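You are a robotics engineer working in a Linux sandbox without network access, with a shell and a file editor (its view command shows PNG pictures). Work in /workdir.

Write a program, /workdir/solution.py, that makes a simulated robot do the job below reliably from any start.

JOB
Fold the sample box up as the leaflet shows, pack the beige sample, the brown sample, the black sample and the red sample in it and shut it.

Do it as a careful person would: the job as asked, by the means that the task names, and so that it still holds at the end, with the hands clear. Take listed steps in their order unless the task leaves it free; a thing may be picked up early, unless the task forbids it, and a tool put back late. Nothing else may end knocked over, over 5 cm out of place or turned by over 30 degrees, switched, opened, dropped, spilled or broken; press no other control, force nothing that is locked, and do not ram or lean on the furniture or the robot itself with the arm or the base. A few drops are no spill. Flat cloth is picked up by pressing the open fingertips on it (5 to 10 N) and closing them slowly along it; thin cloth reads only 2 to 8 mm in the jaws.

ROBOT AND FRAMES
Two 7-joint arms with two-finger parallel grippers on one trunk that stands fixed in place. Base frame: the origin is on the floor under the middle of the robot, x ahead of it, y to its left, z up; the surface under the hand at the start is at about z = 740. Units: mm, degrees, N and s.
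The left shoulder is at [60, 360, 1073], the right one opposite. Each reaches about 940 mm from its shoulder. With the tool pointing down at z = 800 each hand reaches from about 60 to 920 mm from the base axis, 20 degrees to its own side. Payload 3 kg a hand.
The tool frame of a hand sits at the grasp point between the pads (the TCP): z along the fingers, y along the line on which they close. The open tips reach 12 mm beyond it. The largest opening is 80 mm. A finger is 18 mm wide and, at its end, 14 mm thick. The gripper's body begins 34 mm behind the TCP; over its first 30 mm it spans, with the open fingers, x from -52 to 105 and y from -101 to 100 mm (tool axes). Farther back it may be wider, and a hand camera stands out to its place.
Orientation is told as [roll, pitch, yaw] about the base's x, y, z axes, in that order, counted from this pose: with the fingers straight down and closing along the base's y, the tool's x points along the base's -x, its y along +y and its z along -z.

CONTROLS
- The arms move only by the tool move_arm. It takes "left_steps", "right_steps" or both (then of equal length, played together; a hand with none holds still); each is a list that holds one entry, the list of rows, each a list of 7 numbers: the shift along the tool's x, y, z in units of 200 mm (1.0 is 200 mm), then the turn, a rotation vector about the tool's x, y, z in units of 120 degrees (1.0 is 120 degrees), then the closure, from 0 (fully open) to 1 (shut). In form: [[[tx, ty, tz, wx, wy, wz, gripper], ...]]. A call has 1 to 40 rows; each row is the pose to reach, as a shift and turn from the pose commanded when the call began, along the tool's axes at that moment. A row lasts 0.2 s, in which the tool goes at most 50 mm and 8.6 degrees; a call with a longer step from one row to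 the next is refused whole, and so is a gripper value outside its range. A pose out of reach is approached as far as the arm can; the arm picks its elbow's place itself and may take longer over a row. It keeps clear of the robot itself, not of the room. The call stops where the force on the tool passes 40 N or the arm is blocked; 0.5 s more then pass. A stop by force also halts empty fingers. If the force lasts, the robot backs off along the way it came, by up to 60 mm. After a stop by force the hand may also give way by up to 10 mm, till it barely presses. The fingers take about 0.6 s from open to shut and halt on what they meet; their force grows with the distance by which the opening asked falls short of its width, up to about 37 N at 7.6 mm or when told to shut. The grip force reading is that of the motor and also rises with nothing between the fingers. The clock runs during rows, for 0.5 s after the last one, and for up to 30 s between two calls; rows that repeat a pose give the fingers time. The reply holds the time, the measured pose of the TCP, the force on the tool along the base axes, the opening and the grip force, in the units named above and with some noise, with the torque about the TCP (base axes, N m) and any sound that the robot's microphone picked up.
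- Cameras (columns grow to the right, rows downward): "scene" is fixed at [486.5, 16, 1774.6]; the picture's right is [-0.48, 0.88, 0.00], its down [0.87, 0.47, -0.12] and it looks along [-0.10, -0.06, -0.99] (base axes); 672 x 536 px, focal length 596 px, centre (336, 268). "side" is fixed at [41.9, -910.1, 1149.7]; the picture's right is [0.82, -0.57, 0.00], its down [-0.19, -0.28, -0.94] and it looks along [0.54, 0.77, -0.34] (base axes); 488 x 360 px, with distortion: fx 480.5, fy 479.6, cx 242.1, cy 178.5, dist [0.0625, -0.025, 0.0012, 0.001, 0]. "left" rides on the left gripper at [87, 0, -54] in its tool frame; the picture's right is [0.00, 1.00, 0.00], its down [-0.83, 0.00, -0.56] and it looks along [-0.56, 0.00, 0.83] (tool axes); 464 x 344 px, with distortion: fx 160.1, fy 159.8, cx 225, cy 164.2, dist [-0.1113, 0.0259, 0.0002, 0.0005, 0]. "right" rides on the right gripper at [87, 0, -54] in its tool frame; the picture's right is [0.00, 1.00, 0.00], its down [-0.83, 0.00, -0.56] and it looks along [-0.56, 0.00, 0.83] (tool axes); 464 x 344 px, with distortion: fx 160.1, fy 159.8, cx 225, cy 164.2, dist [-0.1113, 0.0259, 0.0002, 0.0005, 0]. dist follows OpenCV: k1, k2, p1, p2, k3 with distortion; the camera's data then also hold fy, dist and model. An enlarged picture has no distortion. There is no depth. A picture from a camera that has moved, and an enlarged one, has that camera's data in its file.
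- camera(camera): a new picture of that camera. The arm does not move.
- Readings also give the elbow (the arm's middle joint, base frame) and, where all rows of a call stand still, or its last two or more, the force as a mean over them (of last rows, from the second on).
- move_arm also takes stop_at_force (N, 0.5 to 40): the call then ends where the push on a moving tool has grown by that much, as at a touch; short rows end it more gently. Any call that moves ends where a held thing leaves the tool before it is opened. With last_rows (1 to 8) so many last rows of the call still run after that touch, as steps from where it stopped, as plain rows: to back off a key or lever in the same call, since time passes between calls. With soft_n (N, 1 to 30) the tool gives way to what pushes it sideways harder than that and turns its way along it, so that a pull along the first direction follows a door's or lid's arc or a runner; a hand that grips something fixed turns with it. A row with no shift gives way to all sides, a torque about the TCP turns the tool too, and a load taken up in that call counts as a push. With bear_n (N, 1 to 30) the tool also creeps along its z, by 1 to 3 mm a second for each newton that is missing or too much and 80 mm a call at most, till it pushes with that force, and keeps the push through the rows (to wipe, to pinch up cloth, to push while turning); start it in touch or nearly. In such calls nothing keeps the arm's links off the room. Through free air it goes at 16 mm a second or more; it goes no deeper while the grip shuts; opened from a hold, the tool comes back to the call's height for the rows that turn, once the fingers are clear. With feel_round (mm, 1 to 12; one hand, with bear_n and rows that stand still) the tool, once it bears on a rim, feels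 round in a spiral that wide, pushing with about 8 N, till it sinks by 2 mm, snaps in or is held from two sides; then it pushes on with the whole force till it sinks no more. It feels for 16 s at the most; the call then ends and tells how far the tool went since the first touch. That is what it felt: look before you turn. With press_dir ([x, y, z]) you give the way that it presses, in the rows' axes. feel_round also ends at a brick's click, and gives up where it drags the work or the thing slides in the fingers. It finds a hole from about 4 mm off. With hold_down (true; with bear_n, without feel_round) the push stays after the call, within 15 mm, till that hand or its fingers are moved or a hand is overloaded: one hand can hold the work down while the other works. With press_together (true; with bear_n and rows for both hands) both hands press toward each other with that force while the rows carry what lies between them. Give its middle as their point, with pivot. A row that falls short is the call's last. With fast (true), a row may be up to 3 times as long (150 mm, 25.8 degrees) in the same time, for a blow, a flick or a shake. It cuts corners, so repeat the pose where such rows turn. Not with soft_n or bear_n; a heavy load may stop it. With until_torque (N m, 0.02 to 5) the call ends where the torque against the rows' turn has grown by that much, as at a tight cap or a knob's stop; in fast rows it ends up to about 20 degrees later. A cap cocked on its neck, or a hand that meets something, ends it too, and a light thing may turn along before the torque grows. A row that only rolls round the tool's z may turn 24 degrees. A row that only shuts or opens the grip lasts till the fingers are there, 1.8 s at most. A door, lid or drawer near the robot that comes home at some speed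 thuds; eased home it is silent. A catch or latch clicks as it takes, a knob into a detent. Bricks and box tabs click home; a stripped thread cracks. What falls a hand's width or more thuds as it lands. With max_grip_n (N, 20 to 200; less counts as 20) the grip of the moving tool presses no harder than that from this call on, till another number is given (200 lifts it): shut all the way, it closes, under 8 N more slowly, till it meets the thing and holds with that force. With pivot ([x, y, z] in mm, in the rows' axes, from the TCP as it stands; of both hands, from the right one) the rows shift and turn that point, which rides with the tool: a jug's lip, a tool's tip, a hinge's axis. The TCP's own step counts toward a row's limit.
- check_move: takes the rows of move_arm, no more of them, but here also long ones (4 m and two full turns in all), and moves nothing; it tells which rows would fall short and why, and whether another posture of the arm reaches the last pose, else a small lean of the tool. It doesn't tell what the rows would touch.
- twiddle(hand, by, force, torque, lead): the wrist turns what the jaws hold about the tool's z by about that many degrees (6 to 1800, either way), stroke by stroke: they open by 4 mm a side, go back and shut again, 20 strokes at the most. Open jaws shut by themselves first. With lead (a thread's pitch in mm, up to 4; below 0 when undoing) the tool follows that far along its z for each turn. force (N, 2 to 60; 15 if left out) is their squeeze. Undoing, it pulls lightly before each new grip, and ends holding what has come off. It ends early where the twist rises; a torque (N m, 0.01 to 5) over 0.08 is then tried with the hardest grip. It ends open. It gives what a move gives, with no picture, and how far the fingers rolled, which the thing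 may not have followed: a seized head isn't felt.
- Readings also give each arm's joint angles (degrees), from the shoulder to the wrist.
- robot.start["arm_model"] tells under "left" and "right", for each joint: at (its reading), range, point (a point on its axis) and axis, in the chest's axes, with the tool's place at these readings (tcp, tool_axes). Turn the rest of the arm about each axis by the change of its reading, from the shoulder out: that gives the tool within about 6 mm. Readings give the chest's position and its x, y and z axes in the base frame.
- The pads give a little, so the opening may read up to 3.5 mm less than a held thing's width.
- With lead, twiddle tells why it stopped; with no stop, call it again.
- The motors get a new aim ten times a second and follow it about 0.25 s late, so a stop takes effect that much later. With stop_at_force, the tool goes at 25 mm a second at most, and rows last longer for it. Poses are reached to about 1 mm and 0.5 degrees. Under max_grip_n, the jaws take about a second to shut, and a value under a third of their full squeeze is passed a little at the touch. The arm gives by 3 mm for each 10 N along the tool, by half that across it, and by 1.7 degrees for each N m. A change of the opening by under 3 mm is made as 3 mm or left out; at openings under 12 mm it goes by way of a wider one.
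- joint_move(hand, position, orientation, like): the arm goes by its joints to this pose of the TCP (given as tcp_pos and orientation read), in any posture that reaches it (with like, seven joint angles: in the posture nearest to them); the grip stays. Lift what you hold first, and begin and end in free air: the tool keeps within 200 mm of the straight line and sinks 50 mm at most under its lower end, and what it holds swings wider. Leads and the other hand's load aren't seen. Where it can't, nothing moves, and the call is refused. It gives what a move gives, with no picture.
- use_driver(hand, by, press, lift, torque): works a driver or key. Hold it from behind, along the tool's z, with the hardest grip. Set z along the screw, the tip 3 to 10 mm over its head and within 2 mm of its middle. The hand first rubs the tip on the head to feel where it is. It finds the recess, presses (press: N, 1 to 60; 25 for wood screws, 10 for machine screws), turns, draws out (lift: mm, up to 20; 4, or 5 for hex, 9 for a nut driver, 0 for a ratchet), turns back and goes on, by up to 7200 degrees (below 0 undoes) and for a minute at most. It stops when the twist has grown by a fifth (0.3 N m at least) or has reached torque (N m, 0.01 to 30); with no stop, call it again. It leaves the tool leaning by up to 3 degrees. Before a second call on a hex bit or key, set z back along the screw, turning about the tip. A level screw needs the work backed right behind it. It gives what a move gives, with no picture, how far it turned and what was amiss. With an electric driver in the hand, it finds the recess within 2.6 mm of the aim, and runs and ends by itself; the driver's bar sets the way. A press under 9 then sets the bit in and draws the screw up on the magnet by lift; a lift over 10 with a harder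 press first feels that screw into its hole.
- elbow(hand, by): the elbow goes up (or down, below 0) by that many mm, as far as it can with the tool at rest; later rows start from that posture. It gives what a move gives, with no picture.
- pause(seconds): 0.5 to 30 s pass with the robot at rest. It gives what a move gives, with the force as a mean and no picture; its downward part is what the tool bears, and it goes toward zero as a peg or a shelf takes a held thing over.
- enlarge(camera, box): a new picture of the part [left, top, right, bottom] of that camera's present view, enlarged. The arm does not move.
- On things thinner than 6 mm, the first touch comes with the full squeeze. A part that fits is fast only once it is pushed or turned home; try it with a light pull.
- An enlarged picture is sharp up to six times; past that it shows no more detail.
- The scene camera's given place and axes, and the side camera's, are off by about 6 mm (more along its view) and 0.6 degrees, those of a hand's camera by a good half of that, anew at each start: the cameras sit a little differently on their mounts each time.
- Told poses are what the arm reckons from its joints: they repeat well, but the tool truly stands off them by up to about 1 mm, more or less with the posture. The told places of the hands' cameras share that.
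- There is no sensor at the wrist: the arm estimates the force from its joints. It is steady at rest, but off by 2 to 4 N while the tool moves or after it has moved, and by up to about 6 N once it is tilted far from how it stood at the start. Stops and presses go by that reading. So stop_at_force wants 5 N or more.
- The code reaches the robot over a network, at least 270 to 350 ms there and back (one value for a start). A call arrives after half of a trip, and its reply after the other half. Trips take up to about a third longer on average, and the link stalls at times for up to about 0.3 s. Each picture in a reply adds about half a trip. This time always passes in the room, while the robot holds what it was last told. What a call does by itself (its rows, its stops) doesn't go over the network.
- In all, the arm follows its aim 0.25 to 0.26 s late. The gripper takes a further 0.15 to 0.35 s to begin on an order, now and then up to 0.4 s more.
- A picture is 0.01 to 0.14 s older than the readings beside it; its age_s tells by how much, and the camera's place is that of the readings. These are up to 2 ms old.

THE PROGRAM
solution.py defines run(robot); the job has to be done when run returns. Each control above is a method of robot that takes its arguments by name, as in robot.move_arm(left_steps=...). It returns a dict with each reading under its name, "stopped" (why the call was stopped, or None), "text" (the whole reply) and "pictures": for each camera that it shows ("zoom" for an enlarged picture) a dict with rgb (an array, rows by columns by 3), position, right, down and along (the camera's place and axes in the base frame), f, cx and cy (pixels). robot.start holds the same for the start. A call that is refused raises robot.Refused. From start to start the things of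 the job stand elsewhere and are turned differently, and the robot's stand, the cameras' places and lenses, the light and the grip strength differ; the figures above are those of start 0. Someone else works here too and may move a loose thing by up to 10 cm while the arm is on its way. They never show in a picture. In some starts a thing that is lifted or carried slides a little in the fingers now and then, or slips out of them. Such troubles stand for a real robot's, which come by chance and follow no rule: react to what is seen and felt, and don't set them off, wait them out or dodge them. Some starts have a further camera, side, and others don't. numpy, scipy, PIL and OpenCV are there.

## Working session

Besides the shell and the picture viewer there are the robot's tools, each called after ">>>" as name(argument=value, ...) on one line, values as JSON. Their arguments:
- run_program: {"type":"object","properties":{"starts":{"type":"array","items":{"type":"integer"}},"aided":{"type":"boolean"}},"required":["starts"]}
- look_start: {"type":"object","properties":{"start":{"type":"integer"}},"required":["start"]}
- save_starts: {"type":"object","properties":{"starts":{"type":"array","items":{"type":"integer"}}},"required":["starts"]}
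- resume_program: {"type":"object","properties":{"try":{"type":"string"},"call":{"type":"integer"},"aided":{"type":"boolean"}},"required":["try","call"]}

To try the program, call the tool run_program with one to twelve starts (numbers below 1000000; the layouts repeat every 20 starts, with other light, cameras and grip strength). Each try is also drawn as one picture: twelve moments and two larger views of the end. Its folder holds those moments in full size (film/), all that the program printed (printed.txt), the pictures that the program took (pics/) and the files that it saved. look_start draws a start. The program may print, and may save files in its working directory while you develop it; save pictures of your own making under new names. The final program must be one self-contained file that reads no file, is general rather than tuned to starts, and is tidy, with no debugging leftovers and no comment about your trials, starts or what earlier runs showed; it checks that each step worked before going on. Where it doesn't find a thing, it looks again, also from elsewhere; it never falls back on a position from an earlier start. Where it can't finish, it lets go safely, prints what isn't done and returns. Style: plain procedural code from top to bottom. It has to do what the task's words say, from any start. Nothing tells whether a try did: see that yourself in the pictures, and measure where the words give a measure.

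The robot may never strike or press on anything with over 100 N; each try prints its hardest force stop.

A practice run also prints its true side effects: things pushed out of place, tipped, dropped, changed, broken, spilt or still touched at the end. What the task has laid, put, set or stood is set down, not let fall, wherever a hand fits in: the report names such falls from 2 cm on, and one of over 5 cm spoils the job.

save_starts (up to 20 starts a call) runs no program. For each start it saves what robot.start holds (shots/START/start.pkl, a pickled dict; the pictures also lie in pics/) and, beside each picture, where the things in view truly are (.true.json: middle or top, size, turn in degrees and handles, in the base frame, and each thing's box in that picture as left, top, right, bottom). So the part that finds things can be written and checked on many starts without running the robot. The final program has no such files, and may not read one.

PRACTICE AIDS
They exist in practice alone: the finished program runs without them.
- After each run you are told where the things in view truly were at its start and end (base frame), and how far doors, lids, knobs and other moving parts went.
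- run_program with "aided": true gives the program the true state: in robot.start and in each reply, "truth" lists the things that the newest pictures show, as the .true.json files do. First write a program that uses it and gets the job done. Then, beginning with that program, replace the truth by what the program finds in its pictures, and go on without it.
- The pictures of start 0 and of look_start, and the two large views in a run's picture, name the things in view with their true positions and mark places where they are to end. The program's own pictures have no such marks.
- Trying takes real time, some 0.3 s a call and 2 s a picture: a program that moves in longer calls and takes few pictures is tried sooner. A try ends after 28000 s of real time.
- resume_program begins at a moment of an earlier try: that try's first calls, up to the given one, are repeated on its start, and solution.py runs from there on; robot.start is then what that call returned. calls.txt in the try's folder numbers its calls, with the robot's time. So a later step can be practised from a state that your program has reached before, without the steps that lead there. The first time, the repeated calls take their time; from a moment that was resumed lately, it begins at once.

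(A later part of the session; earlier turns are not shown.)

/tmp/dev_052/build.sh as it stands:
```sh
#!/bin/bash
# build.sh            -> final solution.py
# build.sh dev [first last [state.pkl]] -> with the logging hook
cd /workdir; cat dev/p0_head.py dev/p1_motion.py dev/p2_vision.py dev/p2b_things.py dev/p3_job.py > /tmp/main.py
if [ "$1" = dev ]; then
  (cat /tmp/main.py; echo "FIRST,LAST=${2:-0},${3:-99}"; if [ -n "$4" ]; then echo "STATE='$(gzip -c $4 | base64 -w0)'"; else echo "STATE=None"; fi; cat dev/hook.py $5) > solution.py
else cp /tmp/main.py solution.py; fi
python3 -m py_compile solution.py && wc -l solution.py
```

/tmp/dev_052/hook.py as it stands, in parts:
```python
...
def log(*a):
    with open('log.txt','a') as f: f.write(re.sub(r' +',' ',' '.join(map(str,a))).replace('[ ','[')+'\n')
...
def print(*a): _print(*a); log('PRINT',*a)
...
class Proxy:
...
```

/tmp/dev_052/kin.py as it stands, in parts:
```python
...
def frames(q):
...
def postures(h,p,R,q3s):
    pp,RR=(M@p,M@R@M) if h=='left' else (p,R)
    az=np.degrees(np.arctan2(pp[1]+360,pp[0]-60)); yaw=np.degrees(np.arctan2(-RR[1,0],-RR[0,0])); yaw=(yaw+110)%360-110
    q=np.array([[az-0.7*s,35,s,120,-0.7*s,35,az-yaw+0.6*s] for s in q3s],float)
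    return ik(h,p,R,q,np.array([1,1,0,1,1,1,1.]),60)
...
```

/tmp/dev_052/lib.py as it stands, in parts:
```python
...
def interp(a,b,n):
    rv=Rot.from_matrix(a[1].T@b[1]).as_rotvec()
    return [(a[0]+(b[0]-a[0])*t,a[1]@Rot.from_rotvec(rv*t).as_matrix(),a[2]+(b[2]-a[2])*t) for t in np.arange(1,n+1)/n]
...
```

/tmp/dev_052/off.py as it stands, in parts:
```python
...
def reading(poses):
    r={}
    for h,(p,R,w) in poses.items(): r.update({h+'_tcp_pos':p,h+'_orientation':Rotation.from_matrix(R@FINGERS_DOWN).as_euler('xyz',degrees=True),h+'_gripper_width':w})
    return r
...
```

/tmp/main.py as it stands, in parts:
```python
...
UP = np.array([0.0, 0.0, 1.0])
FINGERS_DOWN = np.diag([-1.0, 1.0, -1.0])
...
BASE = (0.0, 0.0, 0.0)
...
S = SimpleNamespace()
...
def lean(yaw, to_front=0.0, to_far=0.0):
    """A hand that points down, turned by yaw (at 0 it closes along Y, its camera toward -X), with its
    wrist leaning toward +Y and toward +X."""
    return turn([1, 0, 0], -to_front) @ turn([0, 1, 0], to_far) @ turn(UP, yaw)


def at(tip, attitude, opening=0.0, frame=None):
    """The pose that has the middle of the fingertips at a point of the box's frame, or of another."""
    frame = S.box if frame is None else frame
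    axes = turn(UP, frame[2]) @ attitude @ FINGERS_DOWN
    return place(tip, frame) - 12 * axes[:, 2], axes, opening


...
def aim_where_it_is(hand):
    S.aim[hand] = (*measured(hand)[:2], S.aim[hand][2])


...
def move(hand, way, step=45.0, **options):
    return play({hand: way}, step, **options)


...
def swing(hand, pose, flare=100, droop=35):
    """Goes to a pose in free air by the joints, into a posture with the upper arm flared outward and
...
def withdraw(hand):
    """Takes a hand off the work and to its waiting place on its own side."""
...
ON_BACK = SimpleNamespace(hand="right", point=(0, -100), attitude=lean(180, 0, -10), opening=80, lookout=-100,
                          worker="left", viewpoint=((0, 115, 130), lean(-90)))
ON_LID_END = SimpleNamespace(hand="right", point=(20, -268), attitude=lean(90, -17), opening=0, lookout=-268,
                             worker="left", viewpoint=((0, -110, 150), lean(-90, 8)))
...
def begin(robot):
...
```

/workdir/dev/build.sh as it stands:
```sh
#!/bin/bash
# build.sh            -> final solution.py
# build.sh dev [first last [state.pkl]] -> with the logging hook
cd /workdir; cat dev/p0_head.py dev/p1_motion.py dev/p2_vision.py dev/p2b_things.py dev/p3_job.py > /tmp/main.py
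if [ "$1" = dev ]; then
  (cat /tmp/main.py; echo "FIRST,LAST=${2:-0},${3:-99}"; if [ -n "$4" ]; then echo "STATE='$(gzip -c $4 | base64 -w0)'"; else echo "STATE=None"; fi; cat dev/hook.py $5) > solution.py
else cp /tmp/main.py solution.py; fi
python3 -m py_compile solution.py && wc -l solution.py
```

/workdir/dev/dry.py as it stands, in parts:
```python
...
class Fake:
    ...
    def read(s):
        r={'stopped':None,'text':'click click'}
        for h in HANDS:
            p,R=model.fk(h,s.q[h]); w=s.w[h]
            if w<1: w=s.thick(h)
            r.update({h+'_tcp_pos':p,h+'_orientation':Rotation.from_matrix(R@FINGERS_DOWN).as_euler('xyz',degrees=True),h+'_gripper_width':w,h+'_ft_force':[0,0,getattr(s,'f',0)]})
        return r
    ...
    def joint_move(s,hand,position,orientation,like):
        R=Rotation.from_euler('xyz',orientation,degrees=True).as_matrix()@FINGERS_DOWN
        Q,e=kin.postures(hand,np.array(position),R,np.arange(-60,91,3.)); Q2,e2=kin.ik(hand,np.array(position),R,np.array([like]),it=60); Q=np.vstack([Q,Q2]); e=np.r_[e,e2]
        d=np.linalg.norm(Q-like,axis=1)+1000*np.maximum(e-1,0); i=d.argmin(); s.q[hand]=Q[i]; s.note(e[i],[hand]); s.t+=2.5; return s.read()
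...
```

```bash
cd /workdir; python3 -c "
import json
t=json.load(open('shots/1/pics/000_scene.true.json'))
for x in (t if isinstance(t,list) else t.get('things',t)):
    if any(k in x['name'] for k in ('wall top','inner wall','tab')): print(x)
"
```

```text
{'name': 'sample box wall top', 'centre': [352.0, -153.0, 741.0], 'moves': 'turns', 'axis': [1.0, 0.05, 0.0], 'pivot': [352.0, -156.0, 741.0], 'now': -0.0, 'shut_open': [90.0, 0.0], 'box': [306, 214, 367, 308]}
```

```bash
cd /workdir && awk '/==== stage 4/,/==== stage 5/' runs/053_start5/log.txt | head -24 | cut -c1-260; echo; grep -h -A1 REFUSED runs/053_*/log.txt | grep -v '^--' | cut -c1-150 | sed -E 's/it found no way there; nothing moved/noway/' | head -70; grep -h "crease:995" runs/053_*/log.txt | grep -oE "s[FN]=[0-9]+" | tr '\n' ' '
```

```text
==== stage 4 call 214
[215] withdraw:264 453.3 L[55.7 77.8 115.8] F[-2 -1 -1] w34.4 rF[-1 -4 27] | sN=89 box[3.1 0.7 -0.9] 
[216] withdraw:269 455.3 L[102.3 276.3 131.4] F[0 0 -2] w34.4 rF[-1 -6 29] | box[3. 0.9 -0.8] 
[217] withdraw:264 456.6 R[-5.7 -102.1 33.6] F[0 -1 -1] w79.6 | box[2.4 0.7 -1. ] 
[218] withdraw:269 460.4 R[102.6 -411.6 131.5] F[-2 0 -1] w79.6 | box[2.6 0.8 -1. ] 
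REFUSED joint_move hold_down it found no way there; nothing moved
REFUSED joint_move hold_down it found no way there; nothing moved
[219] hold_down:927 joint 466.7 R[19.8 -267.4 129.7] F[0 -1 -1] w79.6 q[21 -13 -10 167 34 26 -110] | box[2.7 0.9 -1. ] 
[220] hold_down:927 468.3 R[19.8 -267.4 129.7] F[0 -1 -1] w0.0 | box[2.7 0.9 -1. ] 
[221] LOC r [370.5 -7.8 -1.1] err [0.6 -1.2 -0.4] hits 160 0.99
[222] hold_down:929 470.9 R[19.8 -268.2 9.4] F[-1 0 0] w0.0 | 
[223] hold_down:931 472.7 R[20. -268.2 5.2] F[-5 2 31] w0.0 | 
[224] press_down:254 474.3 R[20. -268.2 5.3] F[-4 2 28] w0.0 | 
[225] press_down:254 476.0 R[20. -268.3 5.3] F[-2 0 27] w0.0 | 
[226] inspect:943 joint 478.8 L[-0.6 -110.1 149.8] F[1 1 -2] w34.4 q[-15 48 74 124 -58 49 2] rF[-2 1 28] | 
[227] inspect:943 480.3 L[-0.5 -109.9 150.1] F[2 2 -2] w0.0 rF[-2 0 27] | 
[228] LOC l [369.7 -7.9 -0.8] err [0. -0.9 -0.2] hits 109 0.92
REFUSED joint_move crease it found no way there; nothing moved
REFUSED joint_move crease it found no way there; nothing moved
REFUSED joint_move crease it found no way there; nothing moved
[229] crease:981 483.4 L[-101.8 -185.7 114.2] F[0 0 -3] w0.0 rF[-1 1 27] | left hand out of reach, approached as far as the arm can: row 4 (row 4: the arm would meet the other arm; short by 15.0 mm and 0.0 degrees)
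[230] touch_table:953 484.4 L[-101.6 -185.5 114.3] F[1 0 -2] w0.0 rF[-2 0 27] | left hand out of reach, approached as far as the arm can: row 1 (row 1: the arm would meet the other arm; short by 33.0 mm and 0.0 degrees)
[231] touch_table:955 487.5 L[-102.3 -185.8 112.7] F[-2 0 -2] w0.0 rF[-1 0 27] | left hand out of reach, approached as far as the arm can: row 8 (row 8: the arm would meet the other arm; short by 3.0 mm and 0.0 degrees)
[232] touch_table:955 491.5 L[-104.8 -187.6 105. ] F[0 -1 0] w0.0 rF[-2 0 27] | left hand out of reach, approached as far as the arm can: row 16 (row 16: the arm would meet the other arm; short by 3.0 mm and 0.0 degrees)

REFUSED joint_move take noway
[18] take:789 joint 38.7 L[10.4 502.6 120.2] F[0 0 0] w80.1 q[18 -15 11 171 7 23 -43] | 
REFUSED joint_move crease noway
[122] crease:981 joint 239.7 R[-155. -54.9 100. ] F[1 0 -2] w0.0 q[53 -7 7 170 14 13 -44] lF[-3 1 28] | 
REFUSED joint_move fold_ear noway
REFUSED joint_move fold_ear noway
[135] fold_ear:1015 joint 279.8 R[-91.7 -122.2 100.3] F[0 0 0] w0.0 q[-2 -11 56 171 44 10 -80] lF[2 3 29] | box[2.1 -0.2 -0.2] 
REFUSED joint_move take noway
REFUSED joint_move take noway
[18] take:789 joint 37.4 L[-102.8 446.9 119.9] F[0 -1 -2] w80.0 q[-8 -21 38 174 30 26 -4] | 
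REFUSED joint_move crease noway
[120] crease:981 joint 230.8 R[-154.8 -55. 100. ] F[-1 -1 -2] w0.0 q[55 -7 12 170 16 12 -37] lF[-2 1 28] | box[-0.5 2.3 0.4] 
REFUSED joint_move fold_ear noway
REFUSED joint_move fold_ear noway
[133] fold_ear:1015 joint 273.1 R[-91.9 -122.7 100. ] F[1 0 0] w0.0 q[86 -13 -54 172 -52 11 -8] lF[1 2 27] | box[0.4 2.4 0.1] 
REFUSED joint_move fold_ear noway
REFUSED joint_move fold_ear noway
[170] fold_ear:1015 joint 352.0 L[-91.4 122.4 100.5] F[0 0 -3] w46.0 q[82 -10 -46 172 -43 10 -10] rF[1 -2 27] | 
REFUSED joint_move hold_down noway
REFUSED joint_move hold_down noway
[219] hold_down:927 joint 466.7 R[19.8 -267.4 129.7] F[0 -1 -1] w79.6 q[21 -13 -10 167 34 26 -110] | box[2.7 0.9 -1. ] 
REFUSED joint_move crease noway
REFUSED joint_move crease noway
REFUSED joint_move crease noway
[229] crease:981 483.4 L[-101.8 -185.7 114.2] F[0 0 -3] w0.0 rF[-1 1 27] | left hand out of reach, approached as far as the arm can: row 4 (row 4: the
REFUSED joint_move hold_down noway
[248] hold_down:927 joint 526.4 R[20.2 -267.8 129.8] F[0 0 -2] w0.0 q[24 -13 -14 167 33 26 -109] | box[0.9 2.3 -0.7] 
REFUSED joint_move crease noway
REFUSED joint_move crease noway
REFUSED joint_move crease noway
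[256] crease:981 540.4 L[-93.5 -179. 117.9] F[0 -1 -3] w0.0 rF[-2 -1 29] | box[0.5 2.7 -0.4] left hand out of reach, approached as far as the arm can:
REFUSED joint_move hold_down noway
[275] hold_down:927 joint 579.0 R[19.5 -267.3 130.5] F[0 1 0] w0.0 q[20 -13 -9 168 35 26 -110] | box[0.9 2.2 -0.6] 
REFUSED joint_move crease noway
REFUSED joint_move crease noway
REFUSED joint_move crease noway
[282] crease:981 591.4 L[-94.7 -180. 116.1] F[1 1 -1] w0.0 rF[-3 1 28] | box[0.8 2.8 -0.5] left hand out of reach, approached as far as the arm can: r
sF=144 sN=145 sF=145 sN=145 sF=141 sN=143 sF=140 sN=145 sF=145 sN=144 sF=144 sN=142 
```

```bash
cd /workdir && cat dev/kin.py; sed -n 1,200p dev/model.py
```

```text
import numpy as np
from scipy.spatial.transform import Rotation as Rot
from model import RANGE,DH,M,SG,LINK,handboxes,handpts,boxdist
E7=np.eye(4); E7[:3,:3]=Rot.from_euler('z',135,degrees=True).as_matrix(); E7[2,3]=207
def frames(q):
    f=np.radians(q*SG+[0,0,0,0,0,180,45]); N=len(q)
    T=np.tile(np.eye(4),(N,1,1)); T[:,:3,3]=[60,-360,1073]; out=[]
    for k,(a,d,al) in enumerate(DH):
        ca,sa,c,s=np.cos(np.radians(al)),np.sin(np.radians(al)),np.cos(f[:,k]),np.sin(f[:,k])
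        A=np.zeros((N,4,4)); A[:,0,0]=c; A[:,0,1]=-s; A[:,0,3]=a; A[:,1,0]=s*ca; A[:,1,1]=c*ca; A[:,1,2]=-sa; A[:,1,3]=-d*sa
        A[:,2,0]=s*sa; A[:,2,1]=c*sa; A[:,2,2]=ca; A[:,2,3]=d*ca; A[:,3,3]=1
        T=T@A; out.append(T)
    out.append(T@E7); return np.stack(out,1)
def ik(h,p,R,q,free=np.ones(7),it=30):
    if h=='left': p,R=M@p,M@R@M
    q=np.array(q,float)
    for k in range(it):
        F=frames(q); T=F[:,7]
        e=np.c_[(p-T[:,:3,3])/300,Rot.from_matrix(R@T[:,:3,:3].transpose(0,2,1)).as_rotvec()]
        if np.abs(e).max()<3e-4: break
        z=F[:,:7,:3,2]; J=(np.concatenate([np.cross(z,T[:,None,:3,3]-F[:,:7,:3,3])/300,z],2)*(SG*free)[:,None])
        dq=(J@np.linalg.solve(J.transpose(0,2,1)@J+1e-4*np.eye(6),e[...,None]))[...,0]
        dq*=np.minimum(1,0.25/(np.abs(dq).max(1,keepdims=True)+1e-9)); q=np.clip(q+np.degrees(dq),RANGE[:,0],RANGE[:,1])
    return q,np.linalg.norm(e,axis=1)*300
def postures(h,p,R,q3s):
    pp,RR=(M@p,M@R@M) if h=='left' else (p,R)
    az=np.degrees(np.arctan2(pp[1]+360,pp[0]-60)); yaw=np.degrees(np.arctan2(-RR[1,0],-RR[0,0])); yaw=(yaw+110)%360-110
    q=np.array([[az-0.7*s,35,s,120,-0.7*s,35,az-yaw+0.6*s] for s in q3s],float)
    return ik(h,p,R,q,np.array([1,1,0,1,1,1,1.]),60)
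def follow(h,q,poses):
    Q=[];E=[]; a=poses[0]
    for b in poses:
        rv=Rot.from_matrix(a[1].T@b[1]).as_rotvec(); n=max(1,int(np.linalg.norm(b[0]-a[0])/30+np.linalg.norm(rv)/0.2))
        for t in np.arange(1,n+1)/n:
            ps=(a[0]+(b[0]-a[0])*t,a[1]@Rot.from_rotvec(rv*t).as_matrix(),b[2])
            q,e=ik(h,ps[0],ps[1],q,it=6); Q.append((q,ps)); E.append(e)
        a=b
    return Q,np.max(E,0)
def spheres(h,q):
    F=frames(q); S=np.concatenate([np.concatenate([np.einsum('kj,nij->nki',v[:,:3],F[:,k,:3,:3])+F[:,None,k,:3,3],np.broadcast_to(v[:,3:],(len(q),len(v),1))],2) for k,v in LINK.items() if k>=2],1)
    if h=='left': S[...,1]*=-1
    return S
def tobox(S,pose): return (boxdist(S[...,:3].reshape(-1,3),pose[0],pose[1],handboxes(pose[2])).min(1).reshape(S.shape[:2])-S[...,3]).min(1)
def handgap(a,b): return boxdist(handpts(a[2])@a[1].T+a[0],b[0],b[1],handboxes(b[2])).min()
def pairgap(ha,qa,pa,hb,qb,pb):
    A,B=spheres(ha,qa),spheres(hb,qb)
    D=(np.linalg.norm(A[:,None,:,None,:3]-B[None,:,None,:,:3],axis=4)-A[:,None,:,None,3]-B[None,:,None,:,3]).min((2,3))
    return np.minimum(D,np.minimum(tobox(A,pb)[:,None],tobox(B,pa)[None]))
def margin(q): return np.minimum(q-RANGE[:,0],RANGE[:,1]-q).min(1)
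import numpy as np
from scipy.spatial.transform import Rotation as Rot
# Franka chain in the right arm's convention; the left arm is its mirror image
RANGE=np.array([[-164,164],[-99,99],[-164,164],[6,174],[-164,164],[-33,179],[-209,119.]])
DH=[(0,0,0),(0,0,-90),(0,316,90),(82.5,0,90),(-82.5,384,-90),(0,0,90),(88,0,90)]
M=np.diag([1,-1,1.])
def frames(q):
    f=np.radians([q[0],q[1],q[2],-q[3],q[4],180-q[5],q[6]+45])
    T=np.eye(4); T[:3,3]=[60,-360,1073]; out=[]
    for (a,d,al),t in zip(DH,f):
        ca,sa,c,s=np.cos(np.radians(al)),np.sin(np.radians(al)),np.cos(t),np.sin(t)
        T=T@np.array([[c,-s,0,a],[s*ca,c*ca,-sa,-d*sa],[s*sa,c*sa,ca,d*ca],[0,0,0,1]]); out.append(T)
    E=np.eye(4); E[:3,:3]=Rot.from_euler('z',135,degrees=True).as_matrix(); E[2,3]=207
    out.append(T@E); return out
SG=np.array([1,1,1,-1,1,-1,1])
def fk(h,q):
    T=frames(q)[-1]; p,R=T[:3,3],T[:3,:3]
    return (p,R) if h=='right' else (M@p,M@R@M)
def ik(h,p,R,q,bias=0.15,it=40,rest=None):
    if h=='left': p,R=M@p,M@R@M
    q=np.array(q,float)
    for k in range(it):
        F=frames(q); T=F[-1]
        e=np.r_[(p-T[:3,3])/300,Rot.from_matrix(R@T[:3,:3].T).as_rotvec()]
        J=np.array([np.r_[np.cross(f[:3,2],T[:3,3]-f[:3,3])/300,f[:3,2]]*s for f,s in zip(F[:7],SG)]).T
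        Ji=J.T@np.linalg.inv(J@J.T+1e-4*np.eye(6))
        dq=Ji@e
        if k<3 and bias:
            g=np.zeros(7); g[2]=-np.radians(q[2]-(q[0] if rest is None else rest)*0.4); g[4]=-0.3*np.radians(q[4])
            dq+=(np.eye(7)-Ji@J)@g*bias
        n=np.abs(dq).max()
        if n>0.2: dq*=0.2/n
        q=np.clip(q+np.degrees(dq),RANGE[:,0],RANGE[:,1])
        if k>=3 and np.linalg.norm(e)<3e-4: break
    return q,np.linalg.norm(e[:3])*300,np.degrees(np.linalg.norm(e[3:]))
def cap(a,b,r,n=None):
    a,b=np.array(a,float),np.array(b,float); n=n or max(2,int(np.linalg.norm(b-a)/(0.5*r))+1)
    return [np.r_[a+(b-a)*t,r] for t in np.linspace(0,1,n)]
LINK={0:cap([0,0,-190],[0,0,0],65),1:cap([0,0,-65],[0,0,65],62)+cap([0,0,0],[0,-190,0],60),2:cap([0,0,-120],[0,0,-70],60)+cap([0,0,-70],[82,55,0],58),
 3:cap([0,0,-55],[0,0,55],58)+cap([0,0,55],[-82,70,0],58)+cap([-82,70,0],[-82,120,0],58),
 4:cap([0,0,-260],[0,20,-200],58)+cap([0,55,-190],[0,95,-60],36)+cap([0,70,0],[0,82,0],52),
 5:cap([0,0,-5],[0,0,10],50)+cap([0,0,8],[88,10,0],48)+cap([88,-15,0],[88,45,0],46),
 6:cap([0,0,60],[0,0,80],45)}
LINK={k:np.array(v) for k,v in LINK.items()}
def handboxes(w):
    B=[([-21,-101,-44],[21,101,-34]),([-28,-103,-80],[28,103,-44]),([-32,-103,-126],[32,103,-80]),([-28,-100,-155],[28,100,-126]),([-52,-16,-92],[-26,16,-53]),([68,-16,-73],[106,16,-34]),([55,-6,-90],[80,6,-62]),([28,-6,-112],[58,6,-80])]
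    for s in (1,-1):
        for lo,hi in (([-9,0,-6],[9,14,12]),([-10,7,-14],[10,20,-6]),([-10.5,10,-34],[10.5,26,-14])):
            y=sorted([s*(w/2+lo[1]),s*(w/2+hi[1])]); B.append(([lo[0],y[0],lo[2]],[hi[0],y[1],hi[2]]))
    return np.array(B,float)
_c={}
def handpts(w,step=12):
    k=(round(w/4),step)
    if k not in _c:
        P=[]
        for lo,hi in handboxes(w):
            g=np.stack(np.meshgrid(*[np.linspace(a,b,max(2,int((b-a)/step)+1)) for a,b in zip(lo,hi)]),-1).reshape(-1,3)
            P.append(g[((g==lo)|(g==hi)).any(1)])
        _c[k]=np.vstack(P)
    return _c[k]
def spheres(h,q):
    F=frames(q); S=np.vstack([np.c_[v[:,:3]@F[k][:3,:3].T+F[k][:3,3],v[:,3],np.full(len(v),k+1)] for k,v in LINK.items()])
    if h=='left': S[:,1]*=-1
    return S
def boxdist(P,p,R,B):
    L=(P-p)@R; d=np.maximum(B[None,:,0]-L[:,None],L[:,None]-B[None,:,1])
    return np.linalg.norm(np.maximum(d,0),axis=2)+np.minimum(d.max(2),0)
def clearance(ql,qr,wl,wr):
    A,B=spheres('left',ql),spheres('right',qr); pl,Rl=fk('left',ql); pr,Rr=fk('right',qr)
    D=np.linalg.norm(A[:,None,:3]-B[None,:,:3],axis=2)-A[:,None,3]-B[None,:,3]; i,j=np.unravel_index(D.argmin(),D.shape)
    c=[(D.min(),f'L{A[i,4]:.0f}-R{B[j,4]:.0f}')]
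    D=boxdist(A[:,:3],pr,Rr,handboxes(wr)).min(1)-A[:,3]; c.append((D.min(),f'L{A[D.argmin(),4]:.0f}-Rhand'))
    D=boxdist(B[:,:3],pl,Rl,handboxes(wl)).min(1)-B[:,3]; c.append((D.min(),f'Lhand-R{B[D.argmin(),4]:.0f}'))
    if np.linalg.norm(pl-pr)<330:
        D=boxdist(handpts(wl)@Rl.T+pl,pr,Rr,handboxes(wr)); c.append((D.min(),f'Lhand-Rhand{np.unravel_index(D.argmin(),D.shape)[1]}'))
    return min(c)
if __name__=='__main__':
    import pickle
    np.set_printoptions(precision=2,suppress=True)
    for i in (0,5):
        d=pickle.load(open(f'/workdir/shots/{i}/start.pkl','rb'))
        for h in ('left','right'): print(fk(h,d['arm_model'][h]['at']),d[h+'_tcp_pos'])
    from lib import *
    setbox([467,-171],-21)
    for X,z in ((66,15),(60,54),(80,25),(143,0)):
        l=P([-40,0,6],rot('y',-20),60); r=P([X,0,z],rot('z',180),40)
        ql,qr=[30,0,10,130,0,50,30],[10,0,5,130,0,50,-130]
        for k in range(8): ql=ik('left',l[0],l[1],ql)[0]; qr=ik('right',r[0],r[1],qr)[0]
        print(X,z,ql,qr,clearance(ql,qr,60,40))
```

```bash
cd /workdir && cat > /tmp/k1.py <<'EOF'
import sys; sys.path.insert(0,'/workdir/dev')
import kin,model
exec(''.join(open(f'/workdir/dev/{n}.py').read() for n in ('p0_head','p1_motion','p2_vision','p2b_things','p3_job')))
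np.set_printoptions(precision=0,suppress=True,linewidth=200)
for x in (365,395,435):
    S.box=np.array([x,np.interp(x,(360,410),(0,-20)),0.])
    sp=ON_LID_END
    for z in (130,5):
        p,R,w=at([*sp.point,z],sp.attitude,0)
        Q,e=kin.postures('right',p,R,np.arange(0,141,20.))
        print(x,z); 
        for q,ee in zip(Q,e): print('  ',q,round(ee,1), 'elbow',kin.frames(q[None])[0,3,:3,3])
EOF
python3 /tmp/k1.py; grep -h "hold_down:927 joint" runs/053_start{13,7}/log.txt | cut -c1-140
```

```text
365 130
   [  13.  -13.    0.  167.   39.   27. -112.] 0.0 elbow [  69. -358. 1399.]
   [  -5.  -13.   20.  167.   46.   30. -117.] 0.0 elbow [  65. -332. 1398.]
   [ -24.  -16.   40.  166.   53.   34. -122.] 0.0 elbow [  58. -301. 1394.]
   [ -43.  -23.   60.  164.   62.   41. -128.] 0.0 elbow [  47. -251. 1381.]
   [ -62.  -54.   80.  162.   82.   71. -137.] 0.0 elbow [  15. -103. 1270.]
   [-108.   35.  100.  167.  -41.   28.  -57.] 0.0 elbow [  85. -548. 1339.]
   [-119.   23.  120.  169.   -7.   22.  -81.] 0.0 elbow [  82. -468. 1380.]
   [-132.   17.  140.  169.   16.   22.  -96.] 0.0 elbow [  78. -419. 1394.]
365 5
   [  20.   18.    0.  155.   85.   16. -155.] 0.0 elbow [ 225. -301. 1348.]
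   [  -2.   19.   20.  155.   81.   10. -153.] 0.0 elbow [ 236. -336. 1347.]
   [-40.  27.  40. 165.  -4.  -5. -89.] 0.0 elbow [ 246. -445. 1328.]
   [-84.  63.  60. 155. -95.  38. -29.] 0.0 elbow [ 160. -652. 1179.]
   [ -97.   95.   80.  155. -102.   74.  -20.] 136.1 elbow [ 100. -681. 1028.]
   [ -74.  -62.  100.  157.  102.   73. -152.] 69.2 elbow [  61.  -63. 1209.]
   [ -95.  -38.  120.  155.   98.   47. -153.] 0.0 elbow [ 152. -142. 1299.]
   [-118.  -24.  140.  155.   92.   30. -155.] 0.0 elbow [ 194. -222. 1337.]
395 130
   [  10.   -9.    0.  162.   37.   28. -114.] 0.0 elbow [  94. -354. 1398.]
   [  -9.   -9.   20.  162.   42.   30. -117.] 0.0 elbow [  92. -337. 1397.]
   [ -29.  -11.   40.  161.   47.   33. -121.] 0.0 elbow [  89. -316. 1395.]
   [ -48.  -15.   60.  160.   55.   37. -126.] 0.0 elbow [  84. -280. 1389.]
   [ -67.  -37.   80.  158.   73.   57. -136.] 0.0 elbow [  65. -164. 1334.]
   [-105.   28.  100.  163.  -26.   25.  -69.] 0.0 elbow [ 103. -513. 1358.]
   [-117.   16.  120.  164.    7.   23.  -93.] 0.0 elbow [ 101. -437. 1388.]
   [-133.   11.  140.  164.   23.   25. -104.] 0.0 elbow [  98. -396. 1395.]
395 5
   [  16.   19.    0.  152.   77.   17. -150.] 0.0 elbow [ 236. -311. 1344.]
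   [  -6.   20.   20.  153.   68.   10. -145.] 0.0 elbow [ 245. -350. 1342.]
   [-40.  27.  40. 160.   2.  -0. -95.] 0.0 elbow [ 248. -447. 1326.]
   [-82.  61.  60. 151. -89.  36. -33.] 0.0 elbow [ 173. -644. 1188.]
   [-105.   99.   80.  153. -105.  106.  -32.] 232.8 elbow [  57. -680. 1009.]
   [ -79.  -82.  100.  152.  104.   92. -152.] 68.5 elbow [  80.  -35. 1104.]
   [-100.  -41.  120.  151.   95.   49. -153.] 0.0 elbow [ 171. -139. 1286.]
   [-122.  -26.  140.  151.   87.   32. -153.] 0.0 elbow [ 209. -224. 1330.]
435 130
   [   8.   -3.    0.  155.   36.   30. -114.] 0.0 elbow [ 127. -351. 1393.]
   [ -12.   -3.   20.  155.   37.   31. -115.] 0.0 elbow [ 126. -345. 1393.]
   [ -32.   -3.   40.  155.   39.   31. -116.] 0.0 elbow [ 125. -338. 1392.]
   [ -52.   -5.   60.  155.   42.   33. -118.] 0.0 elbow [ 124. -326. 1391.]
   [ -71.  -12.   80.  153.   52.   38. -125.] 0.0 elbow [ 120. -284. 1385.]
   [-98.  15. 100. 157.   6.  25. -93.] 0.1 elbow [ 132. -437. 1382.]
   [-114.    6.  120.  156.   26.   27. -107.] 0.0 elbow [ 129. -381. 1392.]
   [-133.    4.  140.  156.   31.   29. -111.] 0.0 elbow [ 128. -365. 1392.]
435 5
   [  12.   22.    0.  147.   67.   18. -143.] 0.0 elbow [ 250. -318. 1336.]
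   [ -10.   23.   20.  149.   53.   11. -134.] 0.0 elbow [ 256. -364. 1334.]
   [-49.  34.  40. 151. -38.   7. -65.] 0.0 elbow [ 251. -498. 1299.]
   [-77.  61.  60. 145. -83.  35. -38.] 0.0 elbow [ 194. -634. 1189.]
   [ -65.   99.   80.  116. -164.  179. -209.] 779.5 elbow [ 265. -606. 1009.]
   [ -79.  -99.  100.  149.  121.  120. -140.] 132.2 elbow [  78.  -40. 1009.]
   [-104.  -45.  120.  145.   92.   53. -151.] 0.0 elbow [ 192. -133. 1268.]
   [-126.  -29.  140.  145.   82.   35. -150.] 0.0 elbow [ 225. -221. 1318.]
[98] hold_down:927 joint 185.6 L[0.2 95.4 130.1] F[1 1 1] w0.0 q[-42 47 78 131 -49 59 70] | box[0.3 2.2 0.3] 
[154] hold_down:927 joint 314.6 R[0.2 -100.5 129.5] F[-1 0 -2] w46.4 q[-59 49 86 146 -79 53 -96] | box[-1.4 2.8 0.2] 
[215] hold_down:927 joint 444.9 R[19.8 -267.4 130. ] F[0 -2 0] w80.0 q[-91 49 85 150 -53 41 -53] | 
[240] hold_down:927 joint 498.7 L[-0.2 60.1 130.4] F[2 2 2] w0.0 q[-45 51 77 138 -65 40 -10] | box[-0.6 2. -0.6] 
[101] hold_down:927 joint 186.4 L[-0.2 95. 129.8] F[0 0 1] w0.0 q[-42 47 78 132 -49 59 68] | 
[156] hold_down:927 joint 315.6 R[-0.1 -100.4 130. ] F[-1 1 0] w46.4 q[-59 50 86 146 -79 54 -94] | 
[223] hold_down:927 joint 456.3 R[19.3 -268.4 129.8] F[0 0 0] w80.0 q[-95 50 86 153 -56 41 -51] | box[3.1 0.4 -0.9] 
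[249] hold_down:927 joint 514.0 L[0.3 60.5 129.4] F[-2 -3 0] w0.0 q[-46 52 78 138 -65 40 -12] | box[1.7 1.8 -0.7] 
```

```bash
cd /workdir && cat > dev/e7.py <<'EOF'
def jm(hand,pose,like):
    try:
        S.reading=S.robot.joint_move(hand=hand,position=[float(v) for v in pose[0]],like=[float(v) for v in like],orientation=Rotation.from_matrix(pose[1]@FINGERS_DOWN).as_euler("xyz",degrees=True).tolist()); aim_where_it_is(hand); return True
    except S.robot.Refused: return False
def qlog(tag,h): log(tag,np.round(S.reading[h+'_joint angles']),np.round(S.reading[h+'_elbow']))
def wing():
    def finger(out,height):
        a=lean(-90,8); way=np.array([-1.,0,0]); back=a[:,1]*np.sign(a[:,1]@way)
        return at(np.array([-81.8,-216,0])+out*way+height*UP+14*back,a)
    swing('left',at(*ON_LID_END.viewpoint)); swing('left',finger(45,100))
    move('left',[finger(45,4),finger(20,25),finger(-27,12),finger(22,100)],may_stop=True); qlog('L','left')
    withdraw('left')
def run(robot):
    begin(Proxy(robot))
    sp=ON_LID_END
    swing('left',at([470,270,130],lean(0),0,BASE))
    for x in (365,395):
        S.box=np.array([x,np.interp(x,(360,410),(0,-20)),0.])
        for k in range(4):
            log('---',x,k)
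            swing('right',at([0,-100,130],ON_BACK.attitude,0)); withdraw('right')
            pose=at([*sp.point,130],sp.attitude,0)
            if k==0:
                for like in ([-100,70,90,160,-70,60,-45],[-95,55,85,160,-60,45,-45],[-110,45,100,165,-45,35,-55]):
                    if jm('right',pose,like): break
            if k==1:
                swing('right',(pose[0]+[70,0,0],*pose[1:])); move('right',pose,rest=2,may_stop=True)
            if k==2:
                move('right',pose,rest=2,may_stop=True)
            if k==3:
                swing('right',at([*sp.point,70],sp.attitude,0))
            qlog('R','right')
            move('right',at([*sp.point,4],sp.attitude,0),rest=1,may_stop=True); qlog('R','right')
            wing()
            withdraw('right')
EOF
dev/build.sh dev 0 99 "" dev/e7.py
```

```text
1481 solution.py
```

>>> run_program(starts=[19], aided=true)

```text
start 19: the program ran to its end; ended at 232 s after 87 calls; force stops 0; side effects: none; picture: runs/055_start19/film.png
truly, at the start (base frame, mm): sample box middle [660.0, -255.0, 741.0], turned 173.0 degrees; sample middle [799.0, 26.0, 749.0], turned 10.0 degrees; sample box inside top [660.0, -256.0, 743.0], turned 173.0 degrees; sample middle [615.0, 87.0, 749.0], turned -107.0 degrees; sample middle [643.0, 247.0, 749.0], turned -47.0 degrees; sample middle [765.0, 253.0, 749.0], turned -84.0 degrees; sample box back wall middle [648.0, -359.0, 741.0], turned to -0.0 degrees (shut 90.0, open 0.0); sample box right back ear middle [539.0, -346.0, 741.0], turned to 0.0 degrees (shut 90.0, open 0.0); sample box right side middle [551.0, -242.0, 741.0], turned to 0.0 degrees (shut 90.0, open 0.0); sample box lid middle [636.0, -459.0, 741.0], turned to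 0.0 degrees (shut 90.0, open 0.0); sample box right lid wing middle [537.0, -450.0, 741.0], turned to 0.0 degrees (shut 90.0, open 0.0); sample box left back ear middle [757.0, -371.0, 741.0], turned to 0.0 degrees (shut 90.0, open 0.0); sample box front wall middle [672.0, -150.0, 741.0], turned to -0.0 degrees (shut 90.0, open 0.0); sample box left side middle [770.0, -267.0, 741.0], turned to 0.0 degrees (shut 90.0, open 0.0); sample box right front ear middle [563.0, -135.0, 741.0], turned to -0.0 degrees (shut 90.0, open 0.0); sample box wall top middle [675.0, -123.0, 741.0], turned to -0.0 degrees (shut 90.0, open 0.0)
truly, at the end (base frame, mm): sample box middle [660.0, -255.0, 741.0], turned 173.0 degrees; sample middle [799.0, 26.0, 749.0], turned 10.0 degrees; sample box inside top [660.0, -256.0, 743.0], turned 173.0 degrees; sample middle [615.0, 87.0, 749.0], turned -107.0 degrees; sample middle [643.0, 247.0, 749.0], turned -47.0 degrees; sample middle [765.0, 253.0, 749.0], turned -84.0 degrees; sample box right lid wing middle [537.0, -450.0, 741.0], turned to 0.0 degrees (shut 90.0, open 0.0); sample box right back ear middle [539.0, -346.0, 741.0], turned to 0.0 degrees (shut 90.0, open 0.0); sample box lid middle [636.0, -459.0, 741.0], turned to 0.0 degrees (shut 90.0, open 0.0); sample box back wall middle [648.0, -359.0, 741.0], turned to -0.0 degrees (shut 90.0, open 0.0); sample box right side middle [551.0, -242.0, 741.0], turned to 0.0 degrees (shut 90.0, open 0.0); sample box lid flap middle [625.0, -553.0, 741.0], turned to 0.0 degrees (shut 90.0, open 0.0); sample box left lid wing middle [735.0, -473.0, 741.0], turned to 0.0 degrees (shut 90.0, open 0.0); sample box left back ear middle [757.0, -371.0, 741.0], turned to 0.0 degrees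 (shut 90.0, open 0.0); sample box right front ear middle [563.0, -135.0, 741.0], turned to -0.0 degrees (shut 90.0, open 0.0); sample box left side middle [770.0, -267.0, 741.0], turned to 0.0 degrees (shut 90.0, open 0.0)
truly, parts that move: sample box back wall turns from 90 (shut) to 0 (open) degrees: -0 at the start, -0 to -0 on the way, -0 at the end; sample box right back ear turns from 90 (shut) to 0 (open) degrees: 0 at the start, 0 to 0 on the way, 0 at the end; sample box right side turns from 90 (shut) to 0 (open) degrees: 0 at the start, 0 to 0 on the way, 0 at the end; sample box lid turns from 90 (shut) to 0 (open) degrees: 0 at the start, 0 to 0 on the way, 0 at the end; sample box right lid wing turns from 90 (shut) to 0 (open) degrees: 0 at the start, 0 to 0 on the way, 0 at the end; sample box left back ear turns from 90 (shut) to 0 (open) degrees: 0 at the start, 0 to 0 on the way, 0 at the end; sample box front wall turns from 90 (shut) to 0 (open) degrees: -0 at the start, -0 to -0 on the way, -0 at the end; sample box left side turns from 90 (shut) to 0 (open) degrees: 0 at the start, 0 to 0 on the way, 0 at the end
```

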